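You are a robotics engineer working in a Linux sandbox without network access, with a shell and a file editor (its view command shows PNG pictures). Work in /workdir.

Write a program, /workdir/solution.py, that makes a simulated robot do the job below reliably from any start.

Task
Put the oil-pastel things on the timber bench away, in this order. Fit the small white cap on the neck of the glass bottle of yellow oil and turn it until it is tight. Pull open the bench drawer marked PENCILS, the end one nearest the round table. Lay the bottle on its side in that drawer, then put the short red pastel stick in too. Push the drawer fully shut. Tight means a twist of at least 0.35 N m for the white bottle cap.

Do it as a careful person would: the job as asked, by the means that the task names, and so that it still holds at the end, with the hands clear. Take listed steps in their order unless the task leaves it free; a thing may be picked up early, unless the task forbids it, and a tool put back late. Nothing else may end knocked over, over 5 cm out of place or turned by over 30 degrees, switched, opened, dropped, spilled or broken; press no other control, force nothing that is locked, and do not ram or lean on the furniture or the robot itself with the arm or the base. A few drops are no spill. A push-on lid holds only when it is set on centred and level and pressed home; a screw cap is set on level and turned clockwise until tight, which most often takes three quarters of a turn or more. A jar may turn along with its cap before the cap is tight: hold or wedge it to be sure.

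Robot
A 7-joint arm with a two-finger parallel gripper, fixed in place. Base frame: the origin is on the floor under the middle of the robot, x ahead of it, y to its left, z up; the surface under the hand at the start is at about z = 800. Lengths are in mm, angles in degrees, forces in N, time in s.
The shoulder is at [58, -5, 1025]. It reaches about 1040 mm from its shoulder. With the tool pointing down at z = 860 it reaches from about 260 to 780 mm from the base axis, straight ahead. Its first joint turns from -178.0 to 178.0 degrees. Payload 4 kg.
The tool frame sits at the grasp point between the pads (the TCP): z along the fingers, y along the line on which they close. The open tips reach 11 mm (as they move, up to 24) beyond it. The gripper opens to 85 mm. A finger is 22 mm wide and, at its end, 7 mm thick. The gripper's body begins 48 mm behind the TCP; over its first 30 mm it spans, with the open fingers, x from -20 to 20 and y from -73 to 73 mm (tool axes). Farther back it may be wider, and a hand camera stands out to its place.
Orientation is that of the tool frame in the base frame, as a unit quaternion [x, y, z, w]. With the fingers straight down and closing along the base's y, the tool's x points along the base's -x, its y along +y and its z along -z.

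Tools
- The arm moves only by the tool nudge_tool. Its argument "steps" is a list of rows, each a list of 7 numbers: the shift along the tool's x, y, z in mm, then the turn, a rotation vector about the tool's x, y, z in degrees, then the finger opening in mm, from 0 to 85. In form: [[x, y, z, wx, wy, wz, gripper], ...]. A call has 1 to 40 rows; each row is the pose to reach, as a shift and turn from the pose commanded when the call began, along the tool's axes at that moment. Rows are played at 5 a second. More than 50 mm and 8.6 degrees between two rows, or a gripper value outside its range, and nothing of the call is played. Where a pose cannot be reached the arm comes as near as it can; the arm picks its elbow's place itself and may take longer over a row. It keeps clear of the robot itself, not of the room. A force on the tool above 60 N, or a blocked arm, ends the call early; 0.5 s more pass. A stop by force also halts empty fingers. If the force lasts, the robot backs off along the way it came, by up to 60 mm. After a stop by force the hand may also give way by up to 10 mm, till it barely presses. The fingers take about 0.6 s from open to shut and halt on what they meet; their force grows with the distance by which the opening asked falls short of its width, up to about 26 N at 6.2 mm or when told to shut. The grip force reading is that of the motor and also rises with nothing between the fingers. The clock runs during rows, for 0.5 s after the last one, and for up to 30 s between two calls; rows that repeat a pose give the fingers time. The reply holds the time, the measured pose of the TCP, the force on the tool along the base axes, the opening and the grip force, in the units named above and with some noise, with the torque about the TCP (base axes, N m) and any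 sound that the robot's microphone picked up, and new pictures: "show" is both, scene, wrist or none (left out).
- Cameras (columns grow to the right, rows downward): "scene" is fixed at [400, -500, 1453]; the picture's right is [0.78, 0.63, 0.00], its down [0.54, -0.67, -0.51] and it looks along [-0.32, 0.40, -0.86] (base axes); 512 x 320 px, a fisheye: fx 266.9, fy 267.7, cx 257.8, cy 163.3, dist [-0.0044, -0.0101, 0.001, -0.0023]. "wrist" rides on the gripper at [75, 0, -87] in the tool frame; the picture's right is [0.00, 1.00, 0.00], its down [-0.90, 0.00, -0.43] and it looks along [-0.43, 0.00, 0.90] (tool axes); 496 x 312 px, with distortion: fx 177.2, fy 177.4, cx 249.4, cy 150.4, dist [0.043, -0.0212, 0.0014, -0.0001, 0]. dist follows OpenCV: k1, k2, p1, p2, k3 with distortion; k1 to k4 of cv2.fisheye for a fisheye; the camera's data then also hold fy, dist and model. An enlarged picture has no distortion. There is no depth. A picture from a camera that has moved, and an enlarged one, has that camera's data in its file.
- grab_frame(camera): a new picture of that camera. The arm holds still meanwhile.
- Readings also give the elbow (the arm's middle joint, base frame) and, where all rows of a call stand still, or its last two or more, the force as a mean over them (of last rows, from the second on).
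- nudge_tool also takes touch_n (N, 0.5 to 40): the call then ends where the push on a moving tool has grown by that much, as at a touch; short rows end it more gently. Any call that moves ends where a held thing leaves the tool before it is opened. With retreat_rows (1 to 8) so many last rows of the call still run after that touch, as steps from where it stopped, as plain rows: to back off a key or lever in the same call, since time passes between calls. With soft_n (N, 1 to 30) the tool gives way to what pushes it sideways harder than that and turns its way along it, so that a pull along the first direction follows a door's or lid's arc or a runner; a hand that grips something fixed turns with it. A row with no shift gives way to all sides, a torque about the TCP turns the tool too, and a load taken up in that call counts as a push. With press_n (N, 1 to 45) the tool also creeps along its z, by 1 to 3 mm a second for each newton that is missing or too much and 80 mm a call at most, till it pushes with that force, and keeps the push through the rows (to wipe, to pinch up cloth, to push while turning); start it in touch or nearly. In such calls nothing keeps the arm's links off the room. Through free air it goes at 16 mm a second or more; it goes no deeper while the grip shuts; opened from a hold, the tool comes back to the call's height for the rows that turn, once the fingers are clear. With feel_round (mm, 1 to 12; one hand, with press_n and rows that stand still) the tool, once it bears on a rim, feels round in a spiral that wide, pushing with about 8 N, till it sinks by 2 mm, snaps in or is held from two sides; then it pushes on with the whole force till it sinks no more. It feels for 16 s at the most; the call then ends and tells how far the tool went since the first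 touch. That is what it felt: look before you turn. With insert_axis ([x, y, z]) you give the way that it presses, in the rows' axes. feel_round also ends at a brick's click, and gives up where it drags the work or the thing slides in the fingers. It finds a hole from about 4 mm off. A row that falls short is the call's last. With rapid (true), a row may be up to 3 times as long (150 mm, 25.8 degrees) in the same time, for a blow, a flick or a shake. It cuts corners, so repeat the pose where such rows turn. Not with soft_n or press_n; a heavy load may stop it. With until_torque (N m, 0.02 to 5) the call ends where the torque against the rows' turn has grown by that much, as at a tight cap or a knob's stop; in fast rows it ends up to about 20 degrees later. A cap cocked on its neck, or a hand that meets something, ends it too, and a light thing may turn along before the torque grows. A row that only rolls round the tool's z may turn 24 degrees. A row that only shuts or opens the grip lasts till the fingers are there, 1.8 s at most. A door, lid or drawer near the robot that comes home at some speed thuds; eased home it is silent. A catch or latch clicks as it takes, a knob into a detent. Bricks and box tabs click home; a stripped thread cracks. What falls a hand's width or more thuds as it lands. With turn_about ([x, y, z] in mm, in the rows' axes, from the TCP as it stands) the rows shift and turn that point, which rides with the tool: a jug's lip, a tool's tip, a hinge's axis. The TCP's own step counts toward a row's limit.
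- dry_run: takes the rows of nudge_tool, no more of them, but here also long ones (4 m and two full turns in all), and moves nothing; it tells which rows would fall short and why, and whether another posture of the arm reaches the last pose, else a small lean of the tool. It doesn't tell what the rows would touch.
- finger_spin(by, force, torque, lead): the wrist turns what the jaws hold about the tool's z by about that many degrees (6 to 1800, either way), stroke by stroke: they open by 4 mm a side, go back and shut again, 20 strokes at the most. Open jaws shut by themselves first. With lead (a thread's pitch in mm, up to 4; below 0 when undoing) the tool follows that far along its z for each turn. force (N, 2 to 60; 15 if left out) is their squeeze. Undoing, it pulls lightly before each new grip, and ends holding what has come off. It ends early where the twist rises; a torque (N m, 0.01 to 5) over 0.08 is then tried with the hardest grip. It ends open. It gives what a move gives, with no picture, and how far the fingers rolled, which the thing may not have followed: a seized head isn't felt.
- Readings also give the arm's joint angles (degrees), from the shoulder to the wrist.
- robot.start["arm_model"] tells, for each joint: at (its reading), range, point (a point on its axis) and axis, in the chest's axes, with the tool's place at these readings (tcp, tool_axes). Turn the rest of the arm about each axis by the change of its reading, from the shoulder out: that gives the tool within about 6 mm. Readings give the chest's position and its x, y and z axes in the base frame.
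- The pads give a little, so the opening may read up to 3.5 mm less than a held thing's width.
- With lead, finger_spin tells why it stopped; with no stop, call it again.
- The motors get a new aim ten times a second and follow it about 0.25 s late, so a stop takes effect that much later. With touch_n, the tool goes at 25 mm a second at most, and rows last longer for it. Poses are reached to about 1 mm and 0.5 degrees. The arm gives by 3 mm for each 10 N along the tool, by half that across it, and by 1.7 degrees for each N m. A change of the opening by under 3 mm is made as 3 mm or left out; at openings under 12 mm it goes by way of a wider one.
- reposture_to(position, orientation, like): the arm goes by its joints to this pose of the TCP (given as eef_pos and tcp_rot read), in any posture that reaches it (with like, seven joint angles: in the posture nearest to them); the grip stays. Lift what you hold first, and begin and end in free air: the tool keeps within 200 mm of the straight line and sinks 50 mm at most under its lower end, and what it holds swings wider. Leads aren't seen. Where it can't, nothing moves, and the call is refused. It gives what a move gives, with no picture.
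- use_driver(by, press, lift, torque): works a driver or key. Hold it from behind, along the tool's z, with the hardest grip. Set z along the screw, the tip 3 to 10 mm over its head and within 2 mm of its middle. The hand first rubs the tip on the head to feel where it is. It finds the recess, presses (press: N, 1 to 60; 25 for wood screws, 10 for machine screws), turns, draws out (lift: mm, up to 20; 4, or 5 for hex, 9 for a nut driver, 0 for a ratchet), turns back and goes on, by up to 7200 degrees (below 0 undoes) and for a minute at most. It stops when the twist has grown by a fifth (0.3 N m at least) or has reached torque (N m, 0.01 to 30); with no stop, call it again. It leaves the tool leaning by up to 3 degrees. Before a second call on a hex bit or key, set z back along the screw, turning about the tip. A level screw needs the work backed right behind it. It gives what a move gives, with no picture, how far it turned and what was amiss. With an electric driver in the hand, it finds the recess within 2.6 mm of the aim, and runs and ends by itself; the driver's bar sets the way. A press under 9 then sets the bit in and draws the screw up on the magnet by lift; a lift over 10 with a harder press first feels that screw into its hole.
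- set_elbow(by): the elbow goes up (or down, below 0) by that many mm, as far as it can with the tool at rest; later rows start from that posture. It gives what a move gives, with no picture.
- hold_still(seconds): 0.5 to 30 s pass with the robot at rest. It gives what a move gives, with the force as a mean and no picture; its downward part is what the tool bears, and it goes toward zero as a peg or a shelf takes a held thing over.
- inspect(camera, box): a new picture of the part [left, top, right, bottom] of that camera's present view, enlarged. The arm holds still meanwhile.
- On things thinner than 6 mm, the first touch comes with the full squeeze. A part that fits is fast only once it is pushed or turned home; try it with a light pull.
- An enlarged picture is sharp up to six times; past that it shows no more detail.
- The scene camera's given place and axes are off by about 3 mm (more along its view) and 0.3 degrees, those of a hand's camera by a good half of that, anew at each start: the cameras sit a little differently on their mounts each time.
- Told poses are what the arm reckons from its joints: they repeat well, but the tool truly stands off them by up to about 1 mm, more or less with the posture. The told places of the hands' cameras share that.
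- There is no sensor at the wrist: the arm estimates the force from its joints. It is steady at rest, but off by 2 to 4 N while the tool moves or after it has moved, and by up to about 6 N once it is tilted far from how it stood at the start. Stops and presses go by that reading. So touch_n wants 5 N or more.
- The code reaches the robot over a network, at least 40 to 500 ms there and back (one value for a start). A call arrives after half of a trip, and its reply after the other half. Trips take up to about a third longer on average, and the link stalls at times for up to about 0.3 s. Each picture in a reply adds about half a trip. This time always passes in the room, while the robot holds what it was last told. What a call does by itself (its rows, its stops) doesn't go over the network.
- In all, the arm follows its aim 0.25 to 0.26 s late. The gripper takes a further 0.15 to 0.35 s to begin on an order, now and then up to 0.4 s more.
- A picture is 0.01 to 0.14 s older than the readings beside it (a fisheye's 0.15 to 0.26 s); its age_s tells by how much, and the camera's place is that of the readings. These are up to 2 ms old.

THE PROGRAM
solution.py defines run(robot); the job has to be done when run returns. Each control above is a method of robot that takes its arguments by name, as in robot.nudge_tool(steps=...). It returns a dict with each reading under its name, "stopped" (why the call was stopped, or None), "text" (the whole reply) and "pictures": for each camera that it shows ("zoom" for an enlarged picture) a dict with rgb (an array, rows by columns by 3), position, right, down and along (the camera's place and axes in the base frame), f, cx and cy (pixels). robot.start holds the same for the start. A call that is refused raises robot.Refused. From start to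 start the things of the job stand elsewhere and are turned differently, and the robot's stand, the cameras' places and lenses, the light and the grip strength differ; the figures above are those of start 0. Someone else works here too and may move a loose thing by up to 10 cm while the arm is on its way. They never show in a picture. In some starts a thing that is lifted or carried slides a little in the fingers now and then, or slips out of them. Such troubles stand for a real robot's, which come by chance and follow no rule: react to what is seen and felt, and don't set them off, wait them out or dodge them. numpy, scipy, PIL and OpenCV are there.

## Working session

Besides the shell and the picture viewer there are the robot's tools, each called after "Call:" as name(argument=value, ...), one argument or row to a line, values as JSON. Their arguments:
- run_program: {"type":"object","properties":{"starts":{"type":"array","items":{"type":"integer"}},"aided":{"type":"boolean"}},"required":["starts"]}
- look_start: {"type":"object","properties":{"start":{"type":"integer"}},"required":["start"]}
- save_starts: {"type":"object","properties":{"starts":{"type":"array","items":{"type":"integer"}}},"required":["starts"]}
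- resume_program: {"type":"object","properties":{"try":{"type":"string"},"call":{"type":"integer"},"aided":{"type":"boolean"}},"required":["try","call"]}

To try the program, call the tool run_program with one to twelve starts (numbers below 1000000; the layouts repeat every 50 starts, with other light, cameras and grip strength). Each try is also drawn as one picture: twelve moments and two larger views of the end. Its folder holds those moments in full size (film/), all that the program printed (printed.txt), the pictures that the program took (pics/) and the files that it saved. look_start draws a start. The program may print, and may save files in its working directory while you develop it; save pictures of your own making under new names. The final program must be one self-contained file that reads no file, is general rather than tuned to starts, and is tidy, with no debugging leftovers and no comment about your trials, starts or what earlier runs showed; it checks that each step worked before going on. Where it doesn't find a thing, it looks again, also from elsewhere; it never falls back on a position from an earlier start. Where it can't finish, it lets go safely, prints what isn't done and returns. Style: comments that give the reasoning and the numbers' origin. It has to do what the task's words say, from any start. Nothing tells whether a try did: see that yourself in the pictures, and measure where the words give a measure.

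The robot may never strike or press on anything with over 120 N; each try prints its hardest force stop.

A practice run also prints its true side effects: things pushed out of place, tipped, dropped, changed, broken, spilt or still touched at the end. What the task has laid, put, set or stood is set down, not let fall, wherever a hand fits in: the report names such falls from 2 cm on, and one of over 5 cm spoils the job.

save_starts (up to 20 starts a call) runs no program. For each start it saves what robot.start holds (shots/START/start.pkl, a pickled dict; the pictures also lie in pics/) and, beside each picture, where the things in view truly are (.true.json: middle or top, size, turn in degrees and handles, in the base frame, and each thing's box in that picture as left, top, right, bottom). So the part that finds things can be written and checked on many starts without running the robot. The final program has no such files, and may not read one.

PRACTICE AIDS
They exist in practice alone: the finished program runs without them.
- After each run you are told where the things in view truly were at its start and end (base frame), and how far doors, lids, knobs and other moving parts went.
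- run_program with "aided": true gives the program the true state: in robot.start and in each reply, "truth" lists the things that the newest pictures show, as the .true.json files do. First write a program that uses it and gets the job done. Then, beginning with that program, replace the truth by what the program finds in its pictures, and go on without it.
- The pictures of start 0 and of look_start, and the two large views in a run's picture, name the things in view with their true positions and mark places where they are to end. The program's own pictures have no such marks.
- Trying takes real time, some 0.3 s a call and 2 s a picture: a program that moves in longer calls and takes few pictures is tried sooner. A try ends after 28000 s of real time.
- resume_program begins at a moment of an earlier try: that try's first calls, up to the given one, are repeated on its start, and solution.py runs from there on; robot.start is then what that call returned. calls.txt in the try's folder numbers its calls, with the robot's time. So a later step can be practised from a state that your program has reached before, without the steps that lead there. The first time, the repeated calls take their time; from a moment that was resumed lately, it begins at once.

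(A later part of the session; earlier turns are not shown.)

```bash
cd /workdir && cat dev/parts/c1_eyes.py
```

```text
class View:
    """A picture with its camera, taken with the hand at a pose and the fingers at a width."""

    def __init__(self, picture, pose, width):
        self.position = np.array(picture["position"], float)
        self.axes = np.column_stack([picture["right"], picture["down"], picture["along"]])
        self.focal = np.array([picture["f"], picture.get("fy", picture["f"])])
        self.centre = np.array([picture["cx"], picture["cy"]])
        self.distortion = np.array(picture.get("dist", np.zeros(5)), float)
        self.size = np.array(picture["rgb"].shape[1::-1])
        # Differences of logarithms don't depend on the exposure or the colour cast.
        red, green, blue = np.log(np.moveaxis(picture["rgb"], 2, 0).astype(np.float32) + 12)
        self.bright = green
        self.white = blue + 2 * (blue - red)        # white over wood over oil
        self.plain = blue - red                     # steel over wood, in sun or shade
        self.pale = green + 6 * np.minimum(green - red, -0.03)      # the bench top over darker or redder ground
        self.red = red - 1.5 * green + 0.5 * blue   # the pastel over wood and oil
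        # What the gripper hides: the hulls of its fingers and its body, in the tool frame.
        half, tip = width / 2, 26 - width / 7
        finger = np.array([(12, half - 2, tip), (12, half + 10, tip), (-12, half - 2, tip - 20), (14, 75, -55),
                           (14, 42 + 0.7 * half, -27), (20, 0.7 * half - 4, -60), (20, 0.7 * half, -80), (20, 75, -80)])
        self.hidden = np.zeros(green.shape, np.uint8)
        for part in (finger, finger * (1, -1, 1), list(itertools.product([20], (-45, 45), (-52, -80)))):
            cv2.fillConvexPoly(self.hidden, cv2.convexHull(self.project(to_base(pose, part)).astype(np.int32)), 1)

    def project(self, points):
        """Column and row of points; far outside the picture for those that are behind."""
        local = (points - self.position) @ self.axes
        flat = local[..., :2] / np.maximum(local[..., 2:], 1e-3)
        x, y = flat[..., :1], flat[..., 1:]
        k1, k2, p1, p2, k3 = self.distortion
        # The polynomial holds within the picture only, and would fold far points back into it.
        square = np.minimum(x * x + y * y, 3)
        bend = 1 + square * (k1 + square * (k2 + square * k3)) + 2 * np.clip(p1 * y + p2 * x, -0.01, 0.01)
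        return np.clip((flat * bend + square * (p2, p1)) * self.focal + self.centre, -9999, 9999)

    def pixel_size(self, point):
        """In mm, at a point."""
        return np.linalg.norm(point - self.position) / self.focal[0]

    def sample(self, image, points):
        """An image's values at rows of points; NaN outside of it and behind the gripper."""
        return cv2.remap(np.where(self.hidden, np.float32("nan"), image), self.project(points).astype(np.float32),
                         None, cv2.INTER_LINEAR, borderValue=np.nan)

    def likeness(self, points):
        """An image of how like each pixel is to most of those points; blank if they don't show.
        The spreads are about twice those that grain and dappled shade give to the bench top."""
        unlike = 1.0
        for image, spread in (self.bright, 0.45), (blurred(self.plain, 1), 0.2), (blurred(self.red, 1), 0.1):
            values = self.sample(image, np.array([points]))
            if np.isfinite(values).sum() < 20:
                return np.zeros_like(image)
            unlike += ((image - np.nanmedian(values)) / spread) ** 2
        return 1.5 / unlike

    def edge_score(self, image, points, tangents, weights, reach):
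        """How well each row of points lies on edges of the image, from -1 to 1.

        Seen along its tangent, an edge is to be higher on the left.  It is
        sampled reach mm to either side; no one point counts for too much.
        """
        image = blurred(image, np.clip(0.5 * reach / self.pixel_size(points.mean(axis=(0, 1))), 0.5, 12))
        across = reach * unit(np.cross(tangents, points - self.position))
        step = np.nan_to_num(self.sample(image, points + across) - self.sample(image, points - across))
        return step / (np.abs(step) + 0.25) @ weights / weights.sum()


def blurred(image, pixels):
    return cv2.GaussianBlur(image, (0, 0), pixels)


def climb(score, start, reach, finest):
    """Refine three numbers, all in mm, on ever finer grids; gives them and their score."""
    steps = np.array(list(itertools.product(range(-2, 3), repeat=3)))
    while True:
        for _ in range(4):
            tries = start + 0.5 * reach * steps
            scores = score(tries, reach)
            start = tries[np.argmax(scores)]
            if np.abs(steps[np.argmax(scores)]).max() < 2:
                break
        if reach <= finest:
            return start, scores.max()
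        reach /= 2


def polyline(corners, spacing):
    """Points and tangents along straight edges."""
    points = [np.linspace(a, b, int(np.linalg.norm(b - a) / spacing) + 2)[1:-1]
              for a, b in zip(np.array(corners[:-1], float), corners[1:])]
    return np.vstack(points), np.vstack([np.tile(unit(row[-1] - row[0]), (len(row), 1)) for row in points])


# ---- the bench

def square(cell, half):
    """A grid of points round the origin, as high as the bench top; x grows with the column, y with the row."""
    offsets = cell * np.arange(-half, half + 1)
    return np.dstack([*np.meshgrid(offsets, offsets), np.full((len(offsets),) * 2, BENCH_Z)])


def blend(layers):
    """Their mean, where any has a value, and else 0."""
    return (np.nansum(layers, axis=0) / np.maximum(np.isfinite(layers).sum(axis=0), 1)).astype(np.float32)


def across_planks(views):
    """The heading, one way or the other, along which thin dark lines follow each other a plank apart."""
    cell, half = 3.0, 450
    dark = blend([view.sample(np.tanh((blurred(view.bright, 2) - view.bright) / 0.05), square(cell, half))
                  for view in views])

    def comb(heading):
        lines = cv2.warpAffine(dark, cv2.getRotationMatrix2D((half, half), heading, 1), dark.shape).sum(axis=0)[1:]
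        thin = (lines - np.maximum(np.roll(lines, 2), np.roll(lines, -2))).clip(0)
        folded = thin.reshape(-1, round(PLANK / cell)).sum(axis=0)
        return np.max(2 * folded + np.roll(folded, 1) + np.roll(folded, -1))
    return max(np.arange(0, 180, 0.5), key=comb)


def bench_cues(view, plane):
    """For a grid of 5 mm along the bench's axes: where it looks like the top, its end, its front edge, and a seam."""
    grain = np.abs(blurred(view.bright, 1.2) - blurred(view.bright, 3))
    # In sun and shade this is about 9.5 for the top, and 7 to 8 for darker or speckled ground.
    smooth = view.sample(blurred(view.bright, 3) - np.log(blurred(grain, 3) + 0.003), plane)
    pale = view.sample(blurred(view.pale, 1), plane)
    bright = view.sample(view.bright, plane)
    bright = (np.roll(bright, 1, 0) + bright + np.roll(bright, -1, 0)) / 3
    groove = np.minimum(np.roll(bright, 1, 1), np.roll(bright, -1, 1)) - bright
    return np.tanh([smooth - 8.4, (np.roll(pale, 2, 0) - np.roll(pale, -2, 0)) / 0.4,
                    (np.roll(pale, -2, 1) - np.roll(pale, 2, 1)) / 0.4, groove.clip(0) / 0.05])


def rough_benches(views):
    """First bench frames, the likeliest first.  Sun and shade can fake any one cue, so
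    they are laid where all agree best; the seams, which are hardest to fake, count most."""
    arm = 180
    x, y, _ = np.moveaxis(square(5.0, arm), 2, 0)
    bare = (x > 0) & (y < 0) & (x < np.where(y > CLUTTER_Y, 650, CLUTTER_X))
    left, seam = (y == 0) & (x > 0), (x % PLANK == 0) & (x > 0)
    grid = square(5.0, 420)
    corners = grid[arm:-arm, arm:-arm]
    found = []
    for heading in across_planks(views) + np.array([0, 180]):
        axes = turn("z", heading)
        top, end, front, seams = blend([bench_cues(view, grid @ axes.T) for view in views])
        seams = cv2.blur(2 * (seams - cv2.blur(seams, (15, 1))), (3, 1))
        # Seams that run on past an end show that to be only a shadow.
        terms = [(top, bare, 1), (end, left, 1), (end, left & (x < 300), 0.3), (front, (x == 0) & (y < 0), 0.4),
                 (seams, seam & bare, 4), (seams, seam & (y > 0) & (x < 500), -1)]
        scores = sum(cv2.matchTemplate(cue, np.float32(weight * where / where.sum()), cv2.TM_CCORR)
                     for cue, where, weight in terms)
        scores[np.maximum(corners[..., 0], -corners[..., 1]) <= 150] = -np.inf      # the robot stands beside the bench
        for _ in range(3):
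            corner = corners[np.unravel_index(np.argmax(scores), scores.shape)]
            found.append((scores.max(), make_pose(at_height(axes @ corner, 0), axes)))
            scores[np.linalg.norm(corners - corner, axis=-1) < 100] = -np.inf
    return [frame for _, frame in sorted(found, key=lambda pair: -pair[0])]


def seam_score(view, bench):
    """How well the first two seams show where a bench frame has them, give or take 8 mm.
    True ones score 0.3 to 0.8, and the wood's grain about 0."""
    lines = [polyline([(x, -20, BENCH_Z), (x, -460, BENCH_Z)], 4)[0] for x in np.arange(-12, 13, 2.0)]
    scores = []
    for x in PLANK, 2 * PLANK:
        bright = view.sample(view.bright, to_base(bench, np.add(lines, (x, 0, 0))))
        groove = np.minimum(bright[:-4], bright[4:]) - bright[2:-2]
        scores.append(blend(groove.T / (np.abs(groove.T) + 0.05)).max())
    return np.mean(scores)


def fit_bench(view, bench):
    """Refine a bench frame on the top's two edges; gives it, and the worst score of those and the seams.
    The ground beyond the edges may be brighter or darker, and has shadows with straight edges too."""
    edges = [polyline([(700, 0, BENCH_Z), (0, 0, BENCH_Z)], 10), polyline([(0, 0, BENCH_Z), (0, -900, BENCH_Z)], 10)]
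    image = view.likeness(to_base(bench, disc(np.array([230, -260, BENCH_Z]), 170, 15)))

    def frames(tries):
        return np.array([bench @ make_pose((x, y, 0), turn("z", np.degrees(swing / 400))) for x, y, swing in tries])

    def scores(tries, reach):
        moves = frames(tries).transpose(0, 2, 1)
        for points, tangents in edges:
            shown = np.isfinite(view.sample(view.bright, to_base(bench, [points]))[0]) + 1e-6
            yield min(1, shown.sum() / 20) * view.edge_score(image, points @ moves[:, :3, :3] + moves[:, 3:, :3],
                                                             tangents @ moves[:, :3, :3], shown, reach)
    best, _ = climb(lambda tries, reach: sum(scores(tries, reach)), np.zeros(3), 24, 3)
    fitted = frames([best])[0]
    return fitted, min(min(scores([best], 6))[0], 1.5 * seam_score(view, fitted))


# ---- the things

# Outlines of round things, as seen from any side.  A row holds a point, its tangent
# and a weight.  Points and tangents count along four ways: toward the camera across
# the axis, to the picture's right, along the axis from the foot, and the picture's up.

def rim(height, radius, begin, end, weight, count=12):
    """Part of a circle round the axis; 0 degrees is nearest to the camera.
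    With rising angles the whiter side is above the near half, and within the far one."""
    angle, way = np.radians(np.linspace(begin, end, count)), np.sign(end - begin)
    cos, sin, one = np.cos(angle), np.sin(angle), np.ones(count)
    return np.column_stack([radius * cos, radius * sin, height * one, 0 * one,
                            -way * sin, way * cos, 0 * one, 0 * one, weight / count * one])


def flanks(begin, end, radius, weight, count=4):
    """Both sides of a cylinder; with rising heights it is whiter than what is behind it."""
    return np.array([(0, side * radius, height, 0, 0, 0, side * np.sign(end - begin), 0, weight / count / 2)
                     for side in (-1, 1) for height in np.linspace(begin, end, count)])


def dome(height, radius, weight, count=5):
    """Both sides of a dark half ball, short of its top."""
    return np.array([(0, side * radius * np.cos(angle), height, radius * np.sin(angle),
                      0, np.sin(angle), 0, -side * np.cos(angle), weight / count / 2)
                     for side in (-1, 1) for angle in np.radians(np.linspace(0, 35, count))])


def stick_ends(length, weight):
    """The upper and lower edges at both ends of a square stick."""
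    return np.array([(near, across, height, 0, 0, way, 0, 0, weight / 8)
                     for height, way in ((0, 1), (length, -1)) for near in (-5, 5) for across in (-3, 3)])


# Heights and radii as fitted to wrist pictures.  The glass neck hardly shows; the white ring under it does.
RING = np.vstack([rim(119.0, 15.1, -90, 90, 2), rim(125.2, 12.5, 80, -80, 1.5)])
LABEL = np.vstack([rim(76.2, BOTTLE_RADIUS, 75, -75, 2), rim(19.3, BOTTLE_RADIUS, -75, 75, 1)])
BODY = np.vstack([LABEL, flanks(90, 80, BOTTLE_RADIUS, 1, 2), dome(90, BOTTLE_RADIUS, 1)])
CAPPED_TOP = np.vstack([rim(119.0, 15.1, -70, 70, 1.5), rim(146.1, 17.3, 100, 260, 1), flanks(128, 143, 17.3, 1.5)])
CAP = np.vstack([rim(21.3, 17.3, 90, 270, 4.5), flanks(5, 16, 17.3, 1, 2),
                 rim(21.3, 17.3, -80, 80, 2), rim(0, 17.3, -80, 80, 2.5)])
# Of a cap on its side, the end that faces the camera counts as its top.
LYING_CAP = np.vstack([rim(21.3, 17.3, 90, 270, 4), flanks(4, 18, 17.3, 3, 3), rim(0, 17.3, -80, 80, 3)])
CAP_HOLLOW = rim(21.5, 13.9, 180, -165, 1, 24)
HELD_CAP = np.vstack([rim(21.3, 17.15, 110, 250, 1, 20), rim(0, 17.15, -80, 80, 1, 20)])
PASTEL = np.vstack([flanks(4, PASTEL_LENGTH - 4, 6.8, 2, 8), stick_ends(PASTEL_LENGTH, 1)])
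HANDLE_BAR = flanks(-40, 40, 4.1, 1, 10)
# The PENCILS label, from the bar's middle along the bench's axes.
HANDLE_LABEL = polyline([(37.5, 40, 29), (37.5, -40, 29), (37.5, -40, 49.3), (37.5, 40, 49.3), (37.5, 40, 29)], 5)

# In an enlarged picture a thing in full view scores about 0.7, and other things 0.2 to 0.4.  The bottle
# scores less where the gap in its label faces the camera, the cap where the sun bleaches the wood.
ENOUGH, SURE = {"bottle": 0.38, "cap": 0.44, "pastel": 0.48}, 0.6


def lay_out(view, outline, feet, axes):
    """An outline's points, tangents and weights, for things with these feet and axes."""
    axes = np.broadcast_to(axes, feet.shape)
    back = unit(view.position - feet - outline[:, 2].mean() * axes)
    right = unit(np.cross(axes, back) + 1e-9)
    ways = np.stack([np.cross(right, axes), right, axes, np.cross(back, right)], axis=1)
    return feet[:, None] + outline[:, :4] @ ways, outline[:, 4:8] @ ways, outline[:, 8]


def rate(view, thing, shifts, reach, outline=None):
    """How well a picture shows the thing after each of those shifts."""
    if outline is None:
        bottle = np.vstack([BODY, CAPPED_TOP if thing.capped else RING])
        outline = {"cap": LYING_CAP if thing.lying else CAP, "pastel": PASTEL, "bottle": bottle}[thing.name]
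    middles, headings = thing.shift_by(shifts)
    angles = np.radians(headings)
    axes = np.column_stack([np.cos(angles), np.sin(angles), 0 * angles]) if thing.lying else UP
    laid_out = lay_out(view, outline, middles - thing.length / 2 * axes, axes)
    scores = view.edge_score(view.red if thing.name == "pastel" else view.white, *laid_out, reach)
    if thing.name == "bottle" and thing.capped:       # its cap may be in shade before sunlit wood
        scores = np.maximum(scores, view.edge_score(3 * view.plain, *laid_out, reach))
    return scores


def fit(view, thing):
    """The thing as it best fits a picture near its given place, and the score."""
    def score(shifts, reach):
        # Its height is known, but for the few mm that the camera may be off.
        return rate(view, thing, shifts, reach) - 0.003 * (shifts[:, 2] * (not thing.lying)) ** 2
    finest = max(2.0 if thing.lying and thing.name != "cap" else 0.5, 1.2 * view.pixel_size(thing.middle))
    best, quality = climb(score, np.zeros(3), 4.0, finest)
    return thing.shifted(best), quality


def scan(view, thing, places, count):
    """The likeliest few of many places for a thing, well apart, as fits with their scores."""
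    angles = np.arange(0, 180 if thing.name == "pastel" else 360, 15 if thing.lying else 360)
    shifts = np.vstack([np.column_stack([(places - thing.middle)[:, :2], np.full(len(places), swing)])
                        for swing in np.radians(angles) * thing.footprint])
    scores = np.concatenate([rate(view, thing, part, 4.0) for part in np.array_split(shifts, 1 + len(shifts) // 4000)])
    found = []
    for _ in range(count):
        best = shifts[np.argmax(scores)]
        found.append(fit(view, thing.shifted(best)))
        scores[np.linalg.norm((shifts - best)[:, :2], axis=1) < 25] = -1
    return found


def disc(centre, radius, spacing=4.0):
    """A horizontal grid of points."""
    offsets = spacing * np.arange(-(radius // spacing), radius // spacing + 1)
    return centre + np.array([(x, y, 0) for x in offsets for y in offsets if np.hypot(x, y) <= radius])


class Eyes:
    """Takes wrist pictures and finds things in them."""

    def __init__(self, hand):
        self.hand = hand
        # The camera rides on the hand, so one picture tells where a point will lie in any other.
        self.first_pose = hand.pose
        self.first_view = View(hand.reading["pictures"]["wrist"], hand.pose, hand.width)

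    def view(self):
        picture = self.hand.robot.grab_frame(camera="wrist")["pictures"]["wrist"]
        return View(picture, self.hand.pose, self.hand.width)

    def zoom(self, point, span, width=None):
        """An enlarged picture that shows span mm round a point.  It has an exposure of
        its own, and so also shows what the sun bleaches in the whole picture."""
        first = self.first_view
        point = to_base(self.first_pose, to_local(self.hand.pose, point))
        pixels = first.project(point + span / 2 * np.vstack([first.axes.T[:2], -first.axes.T[:2]]))
        extent = first.size * np.clip((np.ptp(pixels, axis=0) / first.size).max(), 0.17, 1)
        corner = np.clip(pixels.mean(axis=0) - extent / 2, 0, first.size - extent)
        reply = self.hand.robot.inspect(camera="wrist", box=[int(edge) for edge in (*corner, *(corner + extent))])
        return View(reply["pictures"]["zoom"], self.hand.pose, width or self.hand.width)

    def close_look(self, thing):
        """The best fit within 30 mm of a thing's supposed place, and its score."""
        view = self.zoom(thing.middle, thing.length + 75)

        def best(state):
            state = state.resting_on(BENCH_Z if state.on_top else DRAWER_FLOOR_Z)
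            seen, score = max(scan(view, state, disc(state.middle, 30), 2), key=lambda found: found[1])
            # An outline that is free to turn fits anything about 0.1 better than the upright one does.
            return seen, score - 0.1 * state.fallen
        if thing.name != "cap":
            return best(thing)
        cap, score = best(Thing("cap", thing.middle))
        if score < SURE:
            cap, score = max((cap, score), best(Thing("cap", thing.middle, lying=True)), key=lambda found: found[1])
        # Upside down, the edge of its dark hollow scores 0.7; its plain top, under 0.2.
        hollow = lay_out(view, CAP_HOLLOW, at_height(cap.middle, cap.floor)[None], UP)
        return cap._replace(inverted=not cap.lying and view.edge_score(view.bright, *hollow, 1.5)[0] > 0.35), score

    def find(self, view, guesses, best=None, best_score=0):
        """Look in a picture for a thing, given as pairs of how and where it may lie.  Its likeliest
        places are then checked in enlarged pictures.  Gives it, or else the best that was known."""
        likely = [found for thing, places in guesses for found in scan(view, thing, places, 3)]
        for thing, score in sorted(likely, key=lambda found: -found[1])[:3]:
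            if score > 0.6 * ENOUGH[thing.name] and best_score < SURE:
                thing, score = self.close_look(thing)
                if score > max(best_score, ENOUGH[thing.name]):
                    best, best_score = thing, score
        return best

    def find_again(self, thing):
        """A thing where it was, or as far off as someone may have moved it; else None."""
        seen, score = self.close_look(thing)
        # A poorer fit will do where it is at the very place.
        if score > SURE or score > 0.85 * ENOUGH[thing.name] and thing.change_to(seen) < 10:
            return seen
        best = seen if score > ENOUGH[thing.name] else None
        return self.find(self.view(), [(thing, disc(thing.middle, 130))], best, score)

    def sag(self, bottle, gripped):
        """How far the capped bottle, which stood as given when it was gripped from that pose,
        has since slid toward its foot.  The picture is read as if the hand were still there."""
        view, back = self.view(), gripped @ np.linalg.inv(self.hand.pose)
        view.position, view.axes = to_base(back, view.position), back[:3, :3] @ view.axes
        shifts = np.vstack([disc(-drop * UP, 4.5, 1.5) for drop in range(-4, 45, 2)])
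        return -shifts[np.argmax(rate(view, bottle, shifts, 1.5, CAPPED_TOP)), 2]

    def cap_and_neck(self, cap, bottle):
        """The held cap's middle and the mouth of the bottle under it, each None if it
        doesn't show.  Both come from one picture, so that the camera's errors cancel."""
        view = self.zoom(cap.middle - 15 * UP, 75, width=85.0)

        def place(thing, outline, image, lowest, enough):
            def score(shifts, reach):
                feet = at_height(thing.middle, thing.floor) + shifts
                return view.edge_score(image, *lay_out(view, outline, feet, UP), reach)
            shifts = np.vstack([disc(height * UP, 10, 1.5) for height in range(lowest, 4, 3)])
            best, quality = climb(score, shifts[np.argmax(score(shifts, 1.5))], 1.0, 0.25)
            return thing.middle + best if quality > enough else None
        neck = place(bottle, RING, view.white, -6, 0.55)
        # In the hand's shade the cap may be darker than the bench, so only its hue counts.  It may have slid down.
        return place(cap, HELD_CAP, 3 * view.plain, -15, 0.25), None if neck is None else neck + BOTTLE_HEIGHT / 2 * UP

    def find_handle(self, bench, expected):
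        """The middle of the bar that has the label over it, anywhere along the drawer's way, or None."""
        axes = bench[:3, :3].T
        for span in (170, 90, 1000):      # the narrowest is exposed for the front alone, should the sun be on that
            view = self.zoom(expected + 15 * UP, span)

            def score(shifts, reach):
                middles = expected + shifts @ axes
                points, tangents = (rows @ axes for rows in HANDLE_LABEL)
                bar = view.edge_score(view.plain, *lay_out(view, HANDLE_BAR, middles, axes[1]), reach)
                label = view.edge_score(view.white, middles[:, None] + points, tangents, np.ones(len(points)), reach)
                # Its height and side are known to a few mm; and elsewhere than expected it has to fit better.
                return (bar + label) / 2 - shifts ** 2 @ (0, 0.0002, 0.001) - 0.12 * (np.abs(shifts[:, 0]) > 15)
            shifts = np.array(list(itertools.product(range(-300, 301, 4), range(-8, 9, 4), (-3, 0, 3))), float)
            start = shifts[np.argmax(score(shifts, 3.0))]
            best, quality = climb(score, start, 2.0, max(1.0, view.pixel_size(expected)))
            if quality > 0.32:        # it mostly scores 0.5 to 0.7
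                return expected + best @ axes
        return None
```

```bash
cd /workdir && sed -n 1,400p dev/parts/d_job.py
```

```text
# ---------------------------------------------------------------- the job

HOVER_Z = 1020.0                  # the finger tips pass 40 mm over the bottle
CAP_CARRY_Z = 995.0               # the held cap's rim passes 25 mm over the neck
BOTTLE_CARRY_Z = 896.0            # its foot swings 30 mm over the bench as it is tipped
NEAREST_SPOT = 480.0              # from the shoulder
LOW_GRIP_HEIGHT = 38.0            # held so low, the open bottle can't be tripped by its foot rubbing on the bench
LIFTING_REACH = 900.0             # at 990 the shoulder is too weak for the full bottle, so it is drawn in as it rises
UPRIGHT_REACH = {"bottle": 665.0, "cap": 700.0, "pastel": 700.0}      # with the hand upright over it
PULL = (190.0, 300.0)             # less leaves no room for bottle and hand; the runners end at 340
HALFWAY = 100.0                   # from here on the hand may stand steeply over the handle
HANDLE_OPENING = 36.0
FINGER_TIP, FINGER_HALF_WIDTH = 24.0, 11.0
STANDOFF = {"cap": 70.0, "pastel": 70.0, "bottle": 100.0}
# Points of the bench frame to look at, and from how far round to the side.
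VIEWPOINTS = [(250, -280, 0), (420, -230, 25), (160, -480, -25), (130, -130, -40), (300, -300, 50)]

# Nothing but friction keeps the bottle from turning along with its cap: the
# wrist torque shows about 0.011 N m for each newton on its foot, 4 of them its own.
# So 44 N on the cap hold it up to about 0.5 N m, and beyond that it slips, which
# spares the thread.  The pads can't pass that much on; the palm can.
TIGHT = 0.35
RUN_DOWN_PRESS, TIGHTEN_PRESS = 10.0, 44.0
RUN_DOWN_TURN = 270.0             # the cap seats after about three quarters of a turn; the palm does the rest
PALM = 49.0                       # behind the TCP
NECK_PLAY = 1.5                   # how far off the neck's axis the cap still goes on


def pinch_pose(thing, heading, pitch, roll=0.0):
    """A grasp of a low thing: the lowest corner of the shut fingers ends
    2.5 mm over what the thing lies on, beside the thing's middle."""
    sin, cos = np.sin(np.radians(pitch)), np.cos(np.radians(pitch))
    position = at_height(thing.middle, thing.floor + 2.5 + FINGER_TIP * sin + FINGER_HALF_WIDTH * cos)
    return tool_pose(position - FINGER_HALF_WIDTH * cos * level(heading), heading, pitch, roll)


class Job:
    def __init__(self, robot):
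        self.hand = Hand(robot)
        self.planner = self.hand.planner
        self.eyes = Eyes(self.hand)
        self.bench = None             # the bench frame, once it is found
        self.things = {}              # where each was last seen
        self.pulled = 0.0             # how far the drawer is out
        self.capped = False
        self.setbacks = 0             # tries at the present step that didn't work
        self.moves = Counter()        # how often each thing was moved to make way for that step
        self.random = np.random.default_rng(0)

    # ---- what is where

    @property
    def inward(self):
        """The heading in which the drawer shuts."""
        return heading_of(self.bench[:3, 0])

    def reach(self, point):
        return apart(point, self.planner.shoulder)

    def bearing(self, point):
        return heading_of(point - self.planner.shoulder)

    def handle(self, pulled):
        return to_base(self.bench, (HANDLE_X - pulled, DRAWER_Y, HANDLE_Z))

    def drawer_parts(self, pulled):
        frame = self.bench @ make_pose((-pulled, DRAWER_Y, 0), np.eye(3))
        inner, low = FRONT_X + FRONT_THICKNESS, DRAWER_FLOOR_Z - 10
        return [box(frame, (FRONT_X, -FRONT_HALF_WIDTH, low), (inner, FRONT_HALF_WIDTH, DRAWER_TOP_Z)),
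                box(frame, (inner, -DRAWER_HALF_WIDTH - 14, low), (400, -DRAWER_HALF_WIDTH, 745)),
                box(frame, (inner, DRAWER_HALF_WIDTH, low), (400, DRAWER_HALF_WIDTH + 14, 745))]

    def obstacles(self, but=None, drawer=True):
        """The furniture, and all loose things but the one that is handled."""
        if self.bench is None:        # it might be anywhere
            return [box(np.eye(4), (-2000, -2000, 0), (2000, 2000, 900))]
        found = [box(self.bench, (0, -BENCH_LENGTH, 0), (BENCH_DEPTH, 0, BENCH_Z)),
                 box(self.bench, (CLUTTER_X, -BENCH_LENGTH, 0), (BENCH_DEPTH, CLUTTER_Y, 820)),      # canvases
                 box(self.bench, (530, -BENCH_LENGTH, 0), (BENCH_DEPTH, -460, 880)),     # boards
                 box(self.bench, (480, -BENCH_LENGTH, 0), (BENCH_DEPTH, -950, 1080)),    # paint bottles
                 box(self.bench, (-100, 230, 0), (2000, 2000, 900))]                     # chairs, round table
        if drawer and self.pulled > 0:
            found += self.drawer_parts(self.pulled)
        for name, thing in self.things.items():
            if name != but and (drawer or thing.on_top):
                found.append(rod(*thing.ends(), thing.radius + (8 if name == "bottle" else 0)))
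        return found

    def travel(self, posture):
        """Change posture high over the bench, where it doesn't matter what was moved on it."""
        over_top = [] if self.bench is None else [box(self.bench, (0, -BENCH_LENGTH, 0), (BENCH_DEPTH, 0, 975))]
        self.hand.travel(posture, self.obstacles() + over_top)

    def hover(self, pose, z=HOVER_Z):
        """A pose high over another, drawn toward the robot as far as the arm needs."""
        pose = raised_to(pose, max(z, pose[2, 3]))
        wrist = backed(pose, WRIST_BEHIND_TCP)[:3, 3] - self.planner.shoulder
        excess = np.hypot(*wrist[:2]) - np.sqrt(max((WRIST_REACH[1] - 25) ** 2 - wrist[2] ** 2, 0))
        return shifted(pose, -max(excess, 0) * level(heading_of(wrist)))

    def way_in(self, grasp, standoff):
        near = backed(grasp, standoff)
        return [self.hover(near), near, grasp]

    def way_out(self, pose, standoff):
        return self.way_in(pose, standoff)[::-1]

    def choose(self, plans, but=None, drawer=True):
        """The more setbacks there were, the less it keeps to the same plan."""
        plans = [plan._replace(cost=plan.cost + self.random.uniform(0, 5 * self.setbacks)) for plan in plans]
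        return self.planner.choose(plans, self.obstacles(but, drawer), self.hand.joints)

    def repeat(self, step):
        """Try a step until it tells that it is done."""
        self.setbacks, self.moves = 0, Counter()
        for _ in range(15):
            try:
                if step():
                    return
            except Slipped:
                self.let_go()
                # What slipped may have pushed other things about.
                self.things = {name: thing for name, thing in self.things.items() if not thing.on_top}
        raise Stuck("a step kept going wrong")

    # ---- looking

    def find_bench(self):
        """Look round from above, since the robot may stand at any side of the corner;
        then check seams and edges from over the top, where nothing but the ground lies beyond them."""
        views, fits = [], []
        side = 1 if self.bearing(self.hand.position) > 0 else -1
        # True edges mostly score 0.6 to 0.8, but only 0.3 where a shadow splits the top or the ground has its
        # colour.  A low score is believed only after a look from more sides, and if other corners fit worse.
        for bearings, height, corners, enough in (((60, 0, -60), 1200, 1, 0.35), ((-90, -30, 30, 90), 1280, 3, 0.28),
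                                                  ((120, 45, -45, -120), 1130, 3, 0.15)):
            for bearing in side * np.array(bearings):
                position = at_height(self.planner.shoulder + 460 * level(bearing), height)
                choice = self.choose([Plan([tool_pose(position, bearing, 56)], 85.0)])
                if choice:
                    self.travel(choice[1])
                    views.append(self.eyes.view())
            likely = rough_benches(views)[:corners] if views else []
            for x, y, swing in VIEWPOINTS[0], VIEWPOINTS[3]:
                for rough in likely:
                    if self.look_from_above(to_base(rough, (x, y, BENCH_Z)), swing):
                        fits.append(fit_bench(self.eyes.view(), rough))
                bench, score = max(fits, key=lambda fitted: fitted[1], default=(None, 0))
                if score > enough:
                    self.bench = bench
                    return
        raise Stuck("the bench wasn't found")

    def look_from_above(self, target, side, height=480.0):
        """Put the camera over the near side of a point, with that point well above the fingers in its picture."""
        plans = []
        for slant, swing in itertools.product((20, 28, 36, 44, 12), (0, -15, 15)):
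            heading = self.bearing(target) + side + swing
            # The camera looks 25.5 degrees under the fingers' line; the point is to lie 14 over its axis.
            pose = tool_pose(np.zeros(3), heading, 90 - slant + 14 - 25.5)
            camera = target + height * (UP - np.tan(np.radians(slant)) * level(heading))
            pose = placed(pose, camera - pose[:3, :3] @ CAMERA_IN_TOOL)
            plans.append(Plan([pose], 85.0, 0.3 * abs(slant - 20) + 0.2 * abs(swing)))
        choice = self.choose(plans)
        if choice:
            self.travel(choice[1])
        return bool(choice)

    def guesses(self, name):
        """How and where a thing may lie.  One that slipped may have fallen over, or into the drawer."""
        usual = Thing(name, np.zeros(3), lying=name == "pastel", capped=self.capped)
        top = to_base(self.bench, [(x, y, BENCH_Z) for x in range(4, 640, 4) for y in range(-800, -3, 4)
                                   if x < CLUTTER_X + 20 or y > CLUTTER_Y - 20])
        found = [(usual.resting_on(BENCH_Z), top)]
        if self.pulled > 0:
            lying = usual._replace(lying=True)
            found.append((lying.resting_on(DRAWER_FLOOR_Z), self.drawer_spots(lying.radius, 60)))
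            if not usual.lying:
                found.append((lying.resting_on(BENCH_Z), top[::3]))
        return found

    def need(self, *names):
        """Search for those of the things whose place isn't known: from one
        viewpoint after another, first in whole pictures, then part by part."""
        viewpoints = list(VIEWPOINTS)
        if self.pulled > 0:
            viewpoints.insert(1, (-self.pulled / 2, DRAWER_Y, 0))
        for enlarged, (x, y, side) in itertools.product((False, True), viewpoints):
            target = to_base(self.bench, (x, y, BENCH_Z))
            if set(names) - set(self.things) and self.look_from_above(target, side):
                for centre in disc(target, 150, 150) if enlarged else [target]:
                    view = self.eyes.zoom(centre, 250) if enlarged else self.eyes.view()
                    for name in sorted(set(names) - set(self.things)):
                        thing = self.eyes.find(view, self.guesses(name))
                        if thing:
                            self.things[name] = thing
        if set(names) - set(self.things):
            raise Stuck("not found: " + ", ".join(sorted(set(names) - set(self.things))))

    def look_again(self, name, supposed):
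        """See a thing anew from where the hand is; gives how far it is from where it was supposed."""
        seen = self.eyes.find_again(self.things.pop(name))
        if seen is None:
            return np.inf
        self.things[name] = seen
        return supposed.change_to(seen)

    # ---- picking up and setting down

    def pick(self, name, choice, width):
        """Play a plan's first three poses and take hold of the thing.

        It is looked at again on the way, since someone may have moved it.  Gives it
        as it lay, or None, with the hand back up, if that didn't work.  From then on
        its place counts as unknown, so that it is searched for should it slip.
        """
        plan, posture = choice
        high, near, grasp = plan.poses[:3]
        planned = self.things[name]
        self.travel(posture)
        self.hand.grip(plan.opening)
        if self.look_again(name, planned) > 25:
            self.setbacks += name not in self.things
            return None
        near = planned.carry_along(near, self.things[name])
        self.hand.go(near)
        if self.look_again(name, planned) < 30:
            grasp = planned.carry_along(grasp, self.things[name])
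            near = backed(grasp, STANDOFF[name])
            self.hand.go(near, backed(grasp, 0.55 * STANDOFF[name]), speed=100)
            if self.look_again(name, self.things[name]) < 8 and not self.hand.feel(grasp, speed=25):
                self.hand.settle(grasp)
                if abs(self.hand.grip(0) - width) < 5:
                    self.hand.trail = [self.hand.pose]
                    return self.things.pop(name)
                self.hand.grip(plan.opening)
        self.hand.go(near, high)
        self.setbacks += 1
        return None

    def set_down(self, pose, opening):
        """Lower what is held until it bears, also if it slid in the fingers, and let go.
        A touch that comes early may be a flicker of the force reading, and is tried again, firmer."""
        for force in (6, 12):
            if not self.hand.feel(shifted(pose, -45 * UP), force, speed=12):
                raise Stuck("nothing was felt under the held thing")
            if self.hand.position[2] < pose[2, 3] + 5:
                break
        self.hand.grip(opening)

    def let_go(self):
        """Take what is still carried back the way it came and set it down; then clear off."""
        trail = self.hand.trail
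        opening = min(85, self.hand.width + 26)
        if trail and self.hand.grip(0) > 5:       # the fingers take a moment to shut on nothing
            self.hand.go(*trail[:0:-1], speed=120, within=8)
            if self.hand.width > 5:
                self.set_down(trail[0], opening)
        self.hand.grip(opening)
        self.hand.go(*self.way_out(self.hand.pose, 40)[1:], speed=120)

    def well_placed(self, thing):
        """Within the upright hand's reach, and off the bench's edges."""
        x, y, _ = to_local(self.bench, thing.middle)
        return NEAREST_SPOT - 40 < self.reach(thing.middle) < UPRIGHT_REACH[thing.name] and x > 36 and y < -36

    def free_spots(self, name):
        """Some places on the bench, with their costs, that the upright hand reaches: away
        from the edges and the other things, and not in the hand's way to those."""
        grid = [(x, y, BENCH_Z) for x in range(44, 460, 8) for y in range(-644, -43, 8) if x < 260 or y > -400]
        spots = to_base(self.bench, grid)
        reach = np.linalg.norm((spots - self.planner.shoulder)[:, :2], axis=1)
        way = np.linalg.norm(spots - at_height(self.things[name].middle, BENCH_Z), axis=1)
        fit = (reach > NEAREST_SPOT) & (reach < UPRIGHT_REACH[name] - 10) & (way > 25 + 50 * self.moves[name])
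        costs = (0.04 * np.abs(reach - 585) + 0.015 * way
                 + 0.12 * np.maximum(0, 100 - np.abs(grid)[:, :2].min(axis=1)))
        for other in self.things.values():
            if other.name != name and other.on_top:
                foot = at_height(other.middle, BENCH_Z)
                gap = np.linalg.norm(spots - foot, axis=1)
                fit &= gap > 95
                costs += 0.1 * np.maximum(0, 170 - gap)
                if name == "bottle" and other.name == "cap" and self.reach(foot) > UPRIGHT_REACH["cap"]:
                    costs += 0.15 * np.maximum(0, 200 - rod(at_height(self.planner.shoulder, BENCH_Z), foot, 0)(spots))
        chosen = []
        while fit.any() and len(chosen) < 10:
            best = np.argmin(np.where(fit, costs, np.inf))
            chosen.append((costs[best], spots[best]))
            fit &= np.linalg.norm(spots - spots[best], axis=1) > 40
        return chosen

    def moving_plans(self, name):
        """A thing is carried just over the bench, and higher only where something lies between."""
        thing = self.things[name]
        foot = at_height(thing.middle, BENCH_Z)
        others = [other for other in self.things.values() if other.name != name and other.on_top]
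        drag = max(0, self.reach(foot) - LIFTING_REACH) if name == "bottle" else 0
        plans, grasps = [], self.grasps(name, LOW_GRIP_HEIGHT)
        for cost, spot in self.free_spots(name):
            track = rod(foot, spot, thing.footprint + 12)
            crossed = {other.name for other in others if track(at_height(other.middle, BENCH_Z)) < other.footprint}
            if crossed and drag > 0:
                continue
            lift = 36.0 if crossed else 14.0
            for grasp, swing in itertools.product(grasps, (0, -30, 30)):
                begin = grasp.poses[0]
                change = wrapped(self.bearing(spot) - self.bearing(foot)) + swing
                rotation = turn("z", change)
                moved = thing._replace(middle=at_height(spot, thing.middle[2]), heading=thing.heading + change)
                end = make_pose(spot + rotation @ (begin[:3, 3] - foot), rotation @ begin[:3, :3])
                way_in, way_out = self.way_in(begin, STANDOFF[name]), self.way_out(end, STANDOFF[name])
                lifted, over = shifted(begin, lift * UP + drag * unit(spot - foot)), shifted(end, lift * UP)
                arch = way_in[1::-1] + way_out[:0:-1] if "bottle" in crossed else []
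                total = cost + grasp.cost + 0.05 * abs(swing) + 0.5 * lift + 5 * len(arch)
                plans.append(Plan([*way_in, lifted, *arch, over, *way_out], grasp.opening, total, (grasp.note, moved)))
        return plans

    def move_on_bench(self, choice):
        """Play a plan whose note holds a thing's width and the thing as it is to end; tells whether it was taken."""
        plan = choice[0]
        width, moved = plan.note
        if not self.pick(moved.name, choice, width):
            return False
        begin, lifted, *way, end, back, high = plan.poses[2:]
        self.hand.go(shifted(self.hand.pose, (lifted - begin)[:3, 3]), speed=60, within=8)
        self.hand.go(*way, speed=110, spin=25, within=8)
        self.set_down(end, plan.opening)
        self.things[moved.name] = moved
        self.hand.go(back, speed=120)
        self.hand.go(high)
        return True

    def rearrange(self, name):
        """Move a thing to a better place.  Where there is no way, or that hasn't helped, another may be in the way."""
        wanted = self.things[name]
        done = self.moves if self.well_placed(wanted) else {**self.moves, name: 0}
        on_top = [thing for thing in self.things.values() if thing.on_top]
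        on_top.sort(key=lambda thing: (done.get(thing.name, 0), apart(thing.middle, wanted.middle)))
        for thing in on_top:
            choice = self.choose(self.moving_plans(thing.name), but=thing.name)
            if choice:
                self.moves[thing.name] += self.move_on_bench(choice)
                return
        raise Stuck(f"the {name} is out of reach")

    def grasps(self, name, height=BOTTLE_GRIP_HEIGHT):
        """Ways to take a thing, each a plan of one pose with the width of a good hold.
        A standing bottle is taken at that height over its foot."""
        thing = self.things[name]
        bearing = self.bearing(thing.middle)
        found = []
        if name == "bottle" and thing.lying:
            middle = thing.middle + (BOTTLE_GRIP_HEIGHT - thing.length / 2) * level(thing.heading)
            for lean in (0, 15, -15, 29, -29, 45, -45):
                pose = backed(tool_pose(middle, thing.heading, 90 + lean), 3)
                found.append(Plan([pose], 85.0, 0.1 * abs(lean), 2 * BOTTLE_RADIUS))
        elif name == "bottle":
            # From the side, so that a quarter turn lays it down with the hand above it.
            for pitch, swing in itertools.product((15, 22, 29), range(-75, 76, 15)):
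                middle = at_height(thing.middle, thing.floor + height)
                pose = backed(tool_pose(middle, bearing + swing, pitch), 3)
                found.append(Plan([pose], 85.0, 0.06 * abs(swing) + 0.2 * abs(pitch - 22), 2 * BOTTLE_RADIUS))
        elif not thing.lying:
            for pitch, swing in itertools.product((80, 70, 60, 50, 40, 30), range(-90, 91, 30)):
                found.append(Plan([pinch_pose(thing, bearing + swing, pitch)], 60.0,
                                  0.15 * (90 - pitch) + 0.03 * abs(swing), 2 * CAP_RADIUS))
        else:
            for pitch, quarter in itertools.product((80, 70, 60, 50, 40, 32, 25, 20), (0, 90, 180, 270)):
                by_ends = quarter % 180 > 0
                width = thing.length if by_ends else 2 * thing.radius
                # Fingers that close on a slim thing turn it straight; a stout one would stick by its corners.
                slim = name == "pastel" and not by_ends
                for skew in (0, -15, 15, -30, 30, -45, 45) if slim else (0, -8, 8):
                    heading = thing.heading + quarter + skew
                    swing = abs(wrapped(heading - bearing))
                    if swing < 100:
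                        cost = 0.15 * (90 - pitch) + 0.02 * swing + 0.25 * abs(skew) + 6 * by_ends
                        opening = min(85.0, width + 30 + 0.8 * abs(skew))
                        # Wide apart, the finger tips reach some 6 mm less far than when shut.
                        pose = backed(pinch_pose(thing, heading, pitch), -5 if width > 50 else 0)
                        found.append(Plan([pose], opening, cost, width))
        return self.planner.sift(found, self.obstacles(name))

    # ---- step 1: the cap

    def capping_plans(self):
        cap, bottle = self.things["cap"], self.things["bottle"]
        plans = []
        for roll, more in itertools.product(range(-180, 180, 20), (0, -60, -120)):
            grasp = pinch_pose(cap, self.bearing(cap.middle), 90, roll)
            over = placed(rolled(grasp, more), at_height(bottle.middle, CAP_CARRY_Z))
            poses = self.way_in(grasp, STANDOFF["cap"]) + [backed(grasp, 40), self.hover(grasp, CAP_CARRY_Z), over]
            for stroke in (180, 300):
                turns = [rolled(over, stroke * part / 3) for part in (1, 2, 3)]
                plans.append(Plan(poses + turns, 60.0, 0.02 * abs(more) + 0.04 * (300 - stroke), stroke))
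        return plans

    def righting_plans(self):
```

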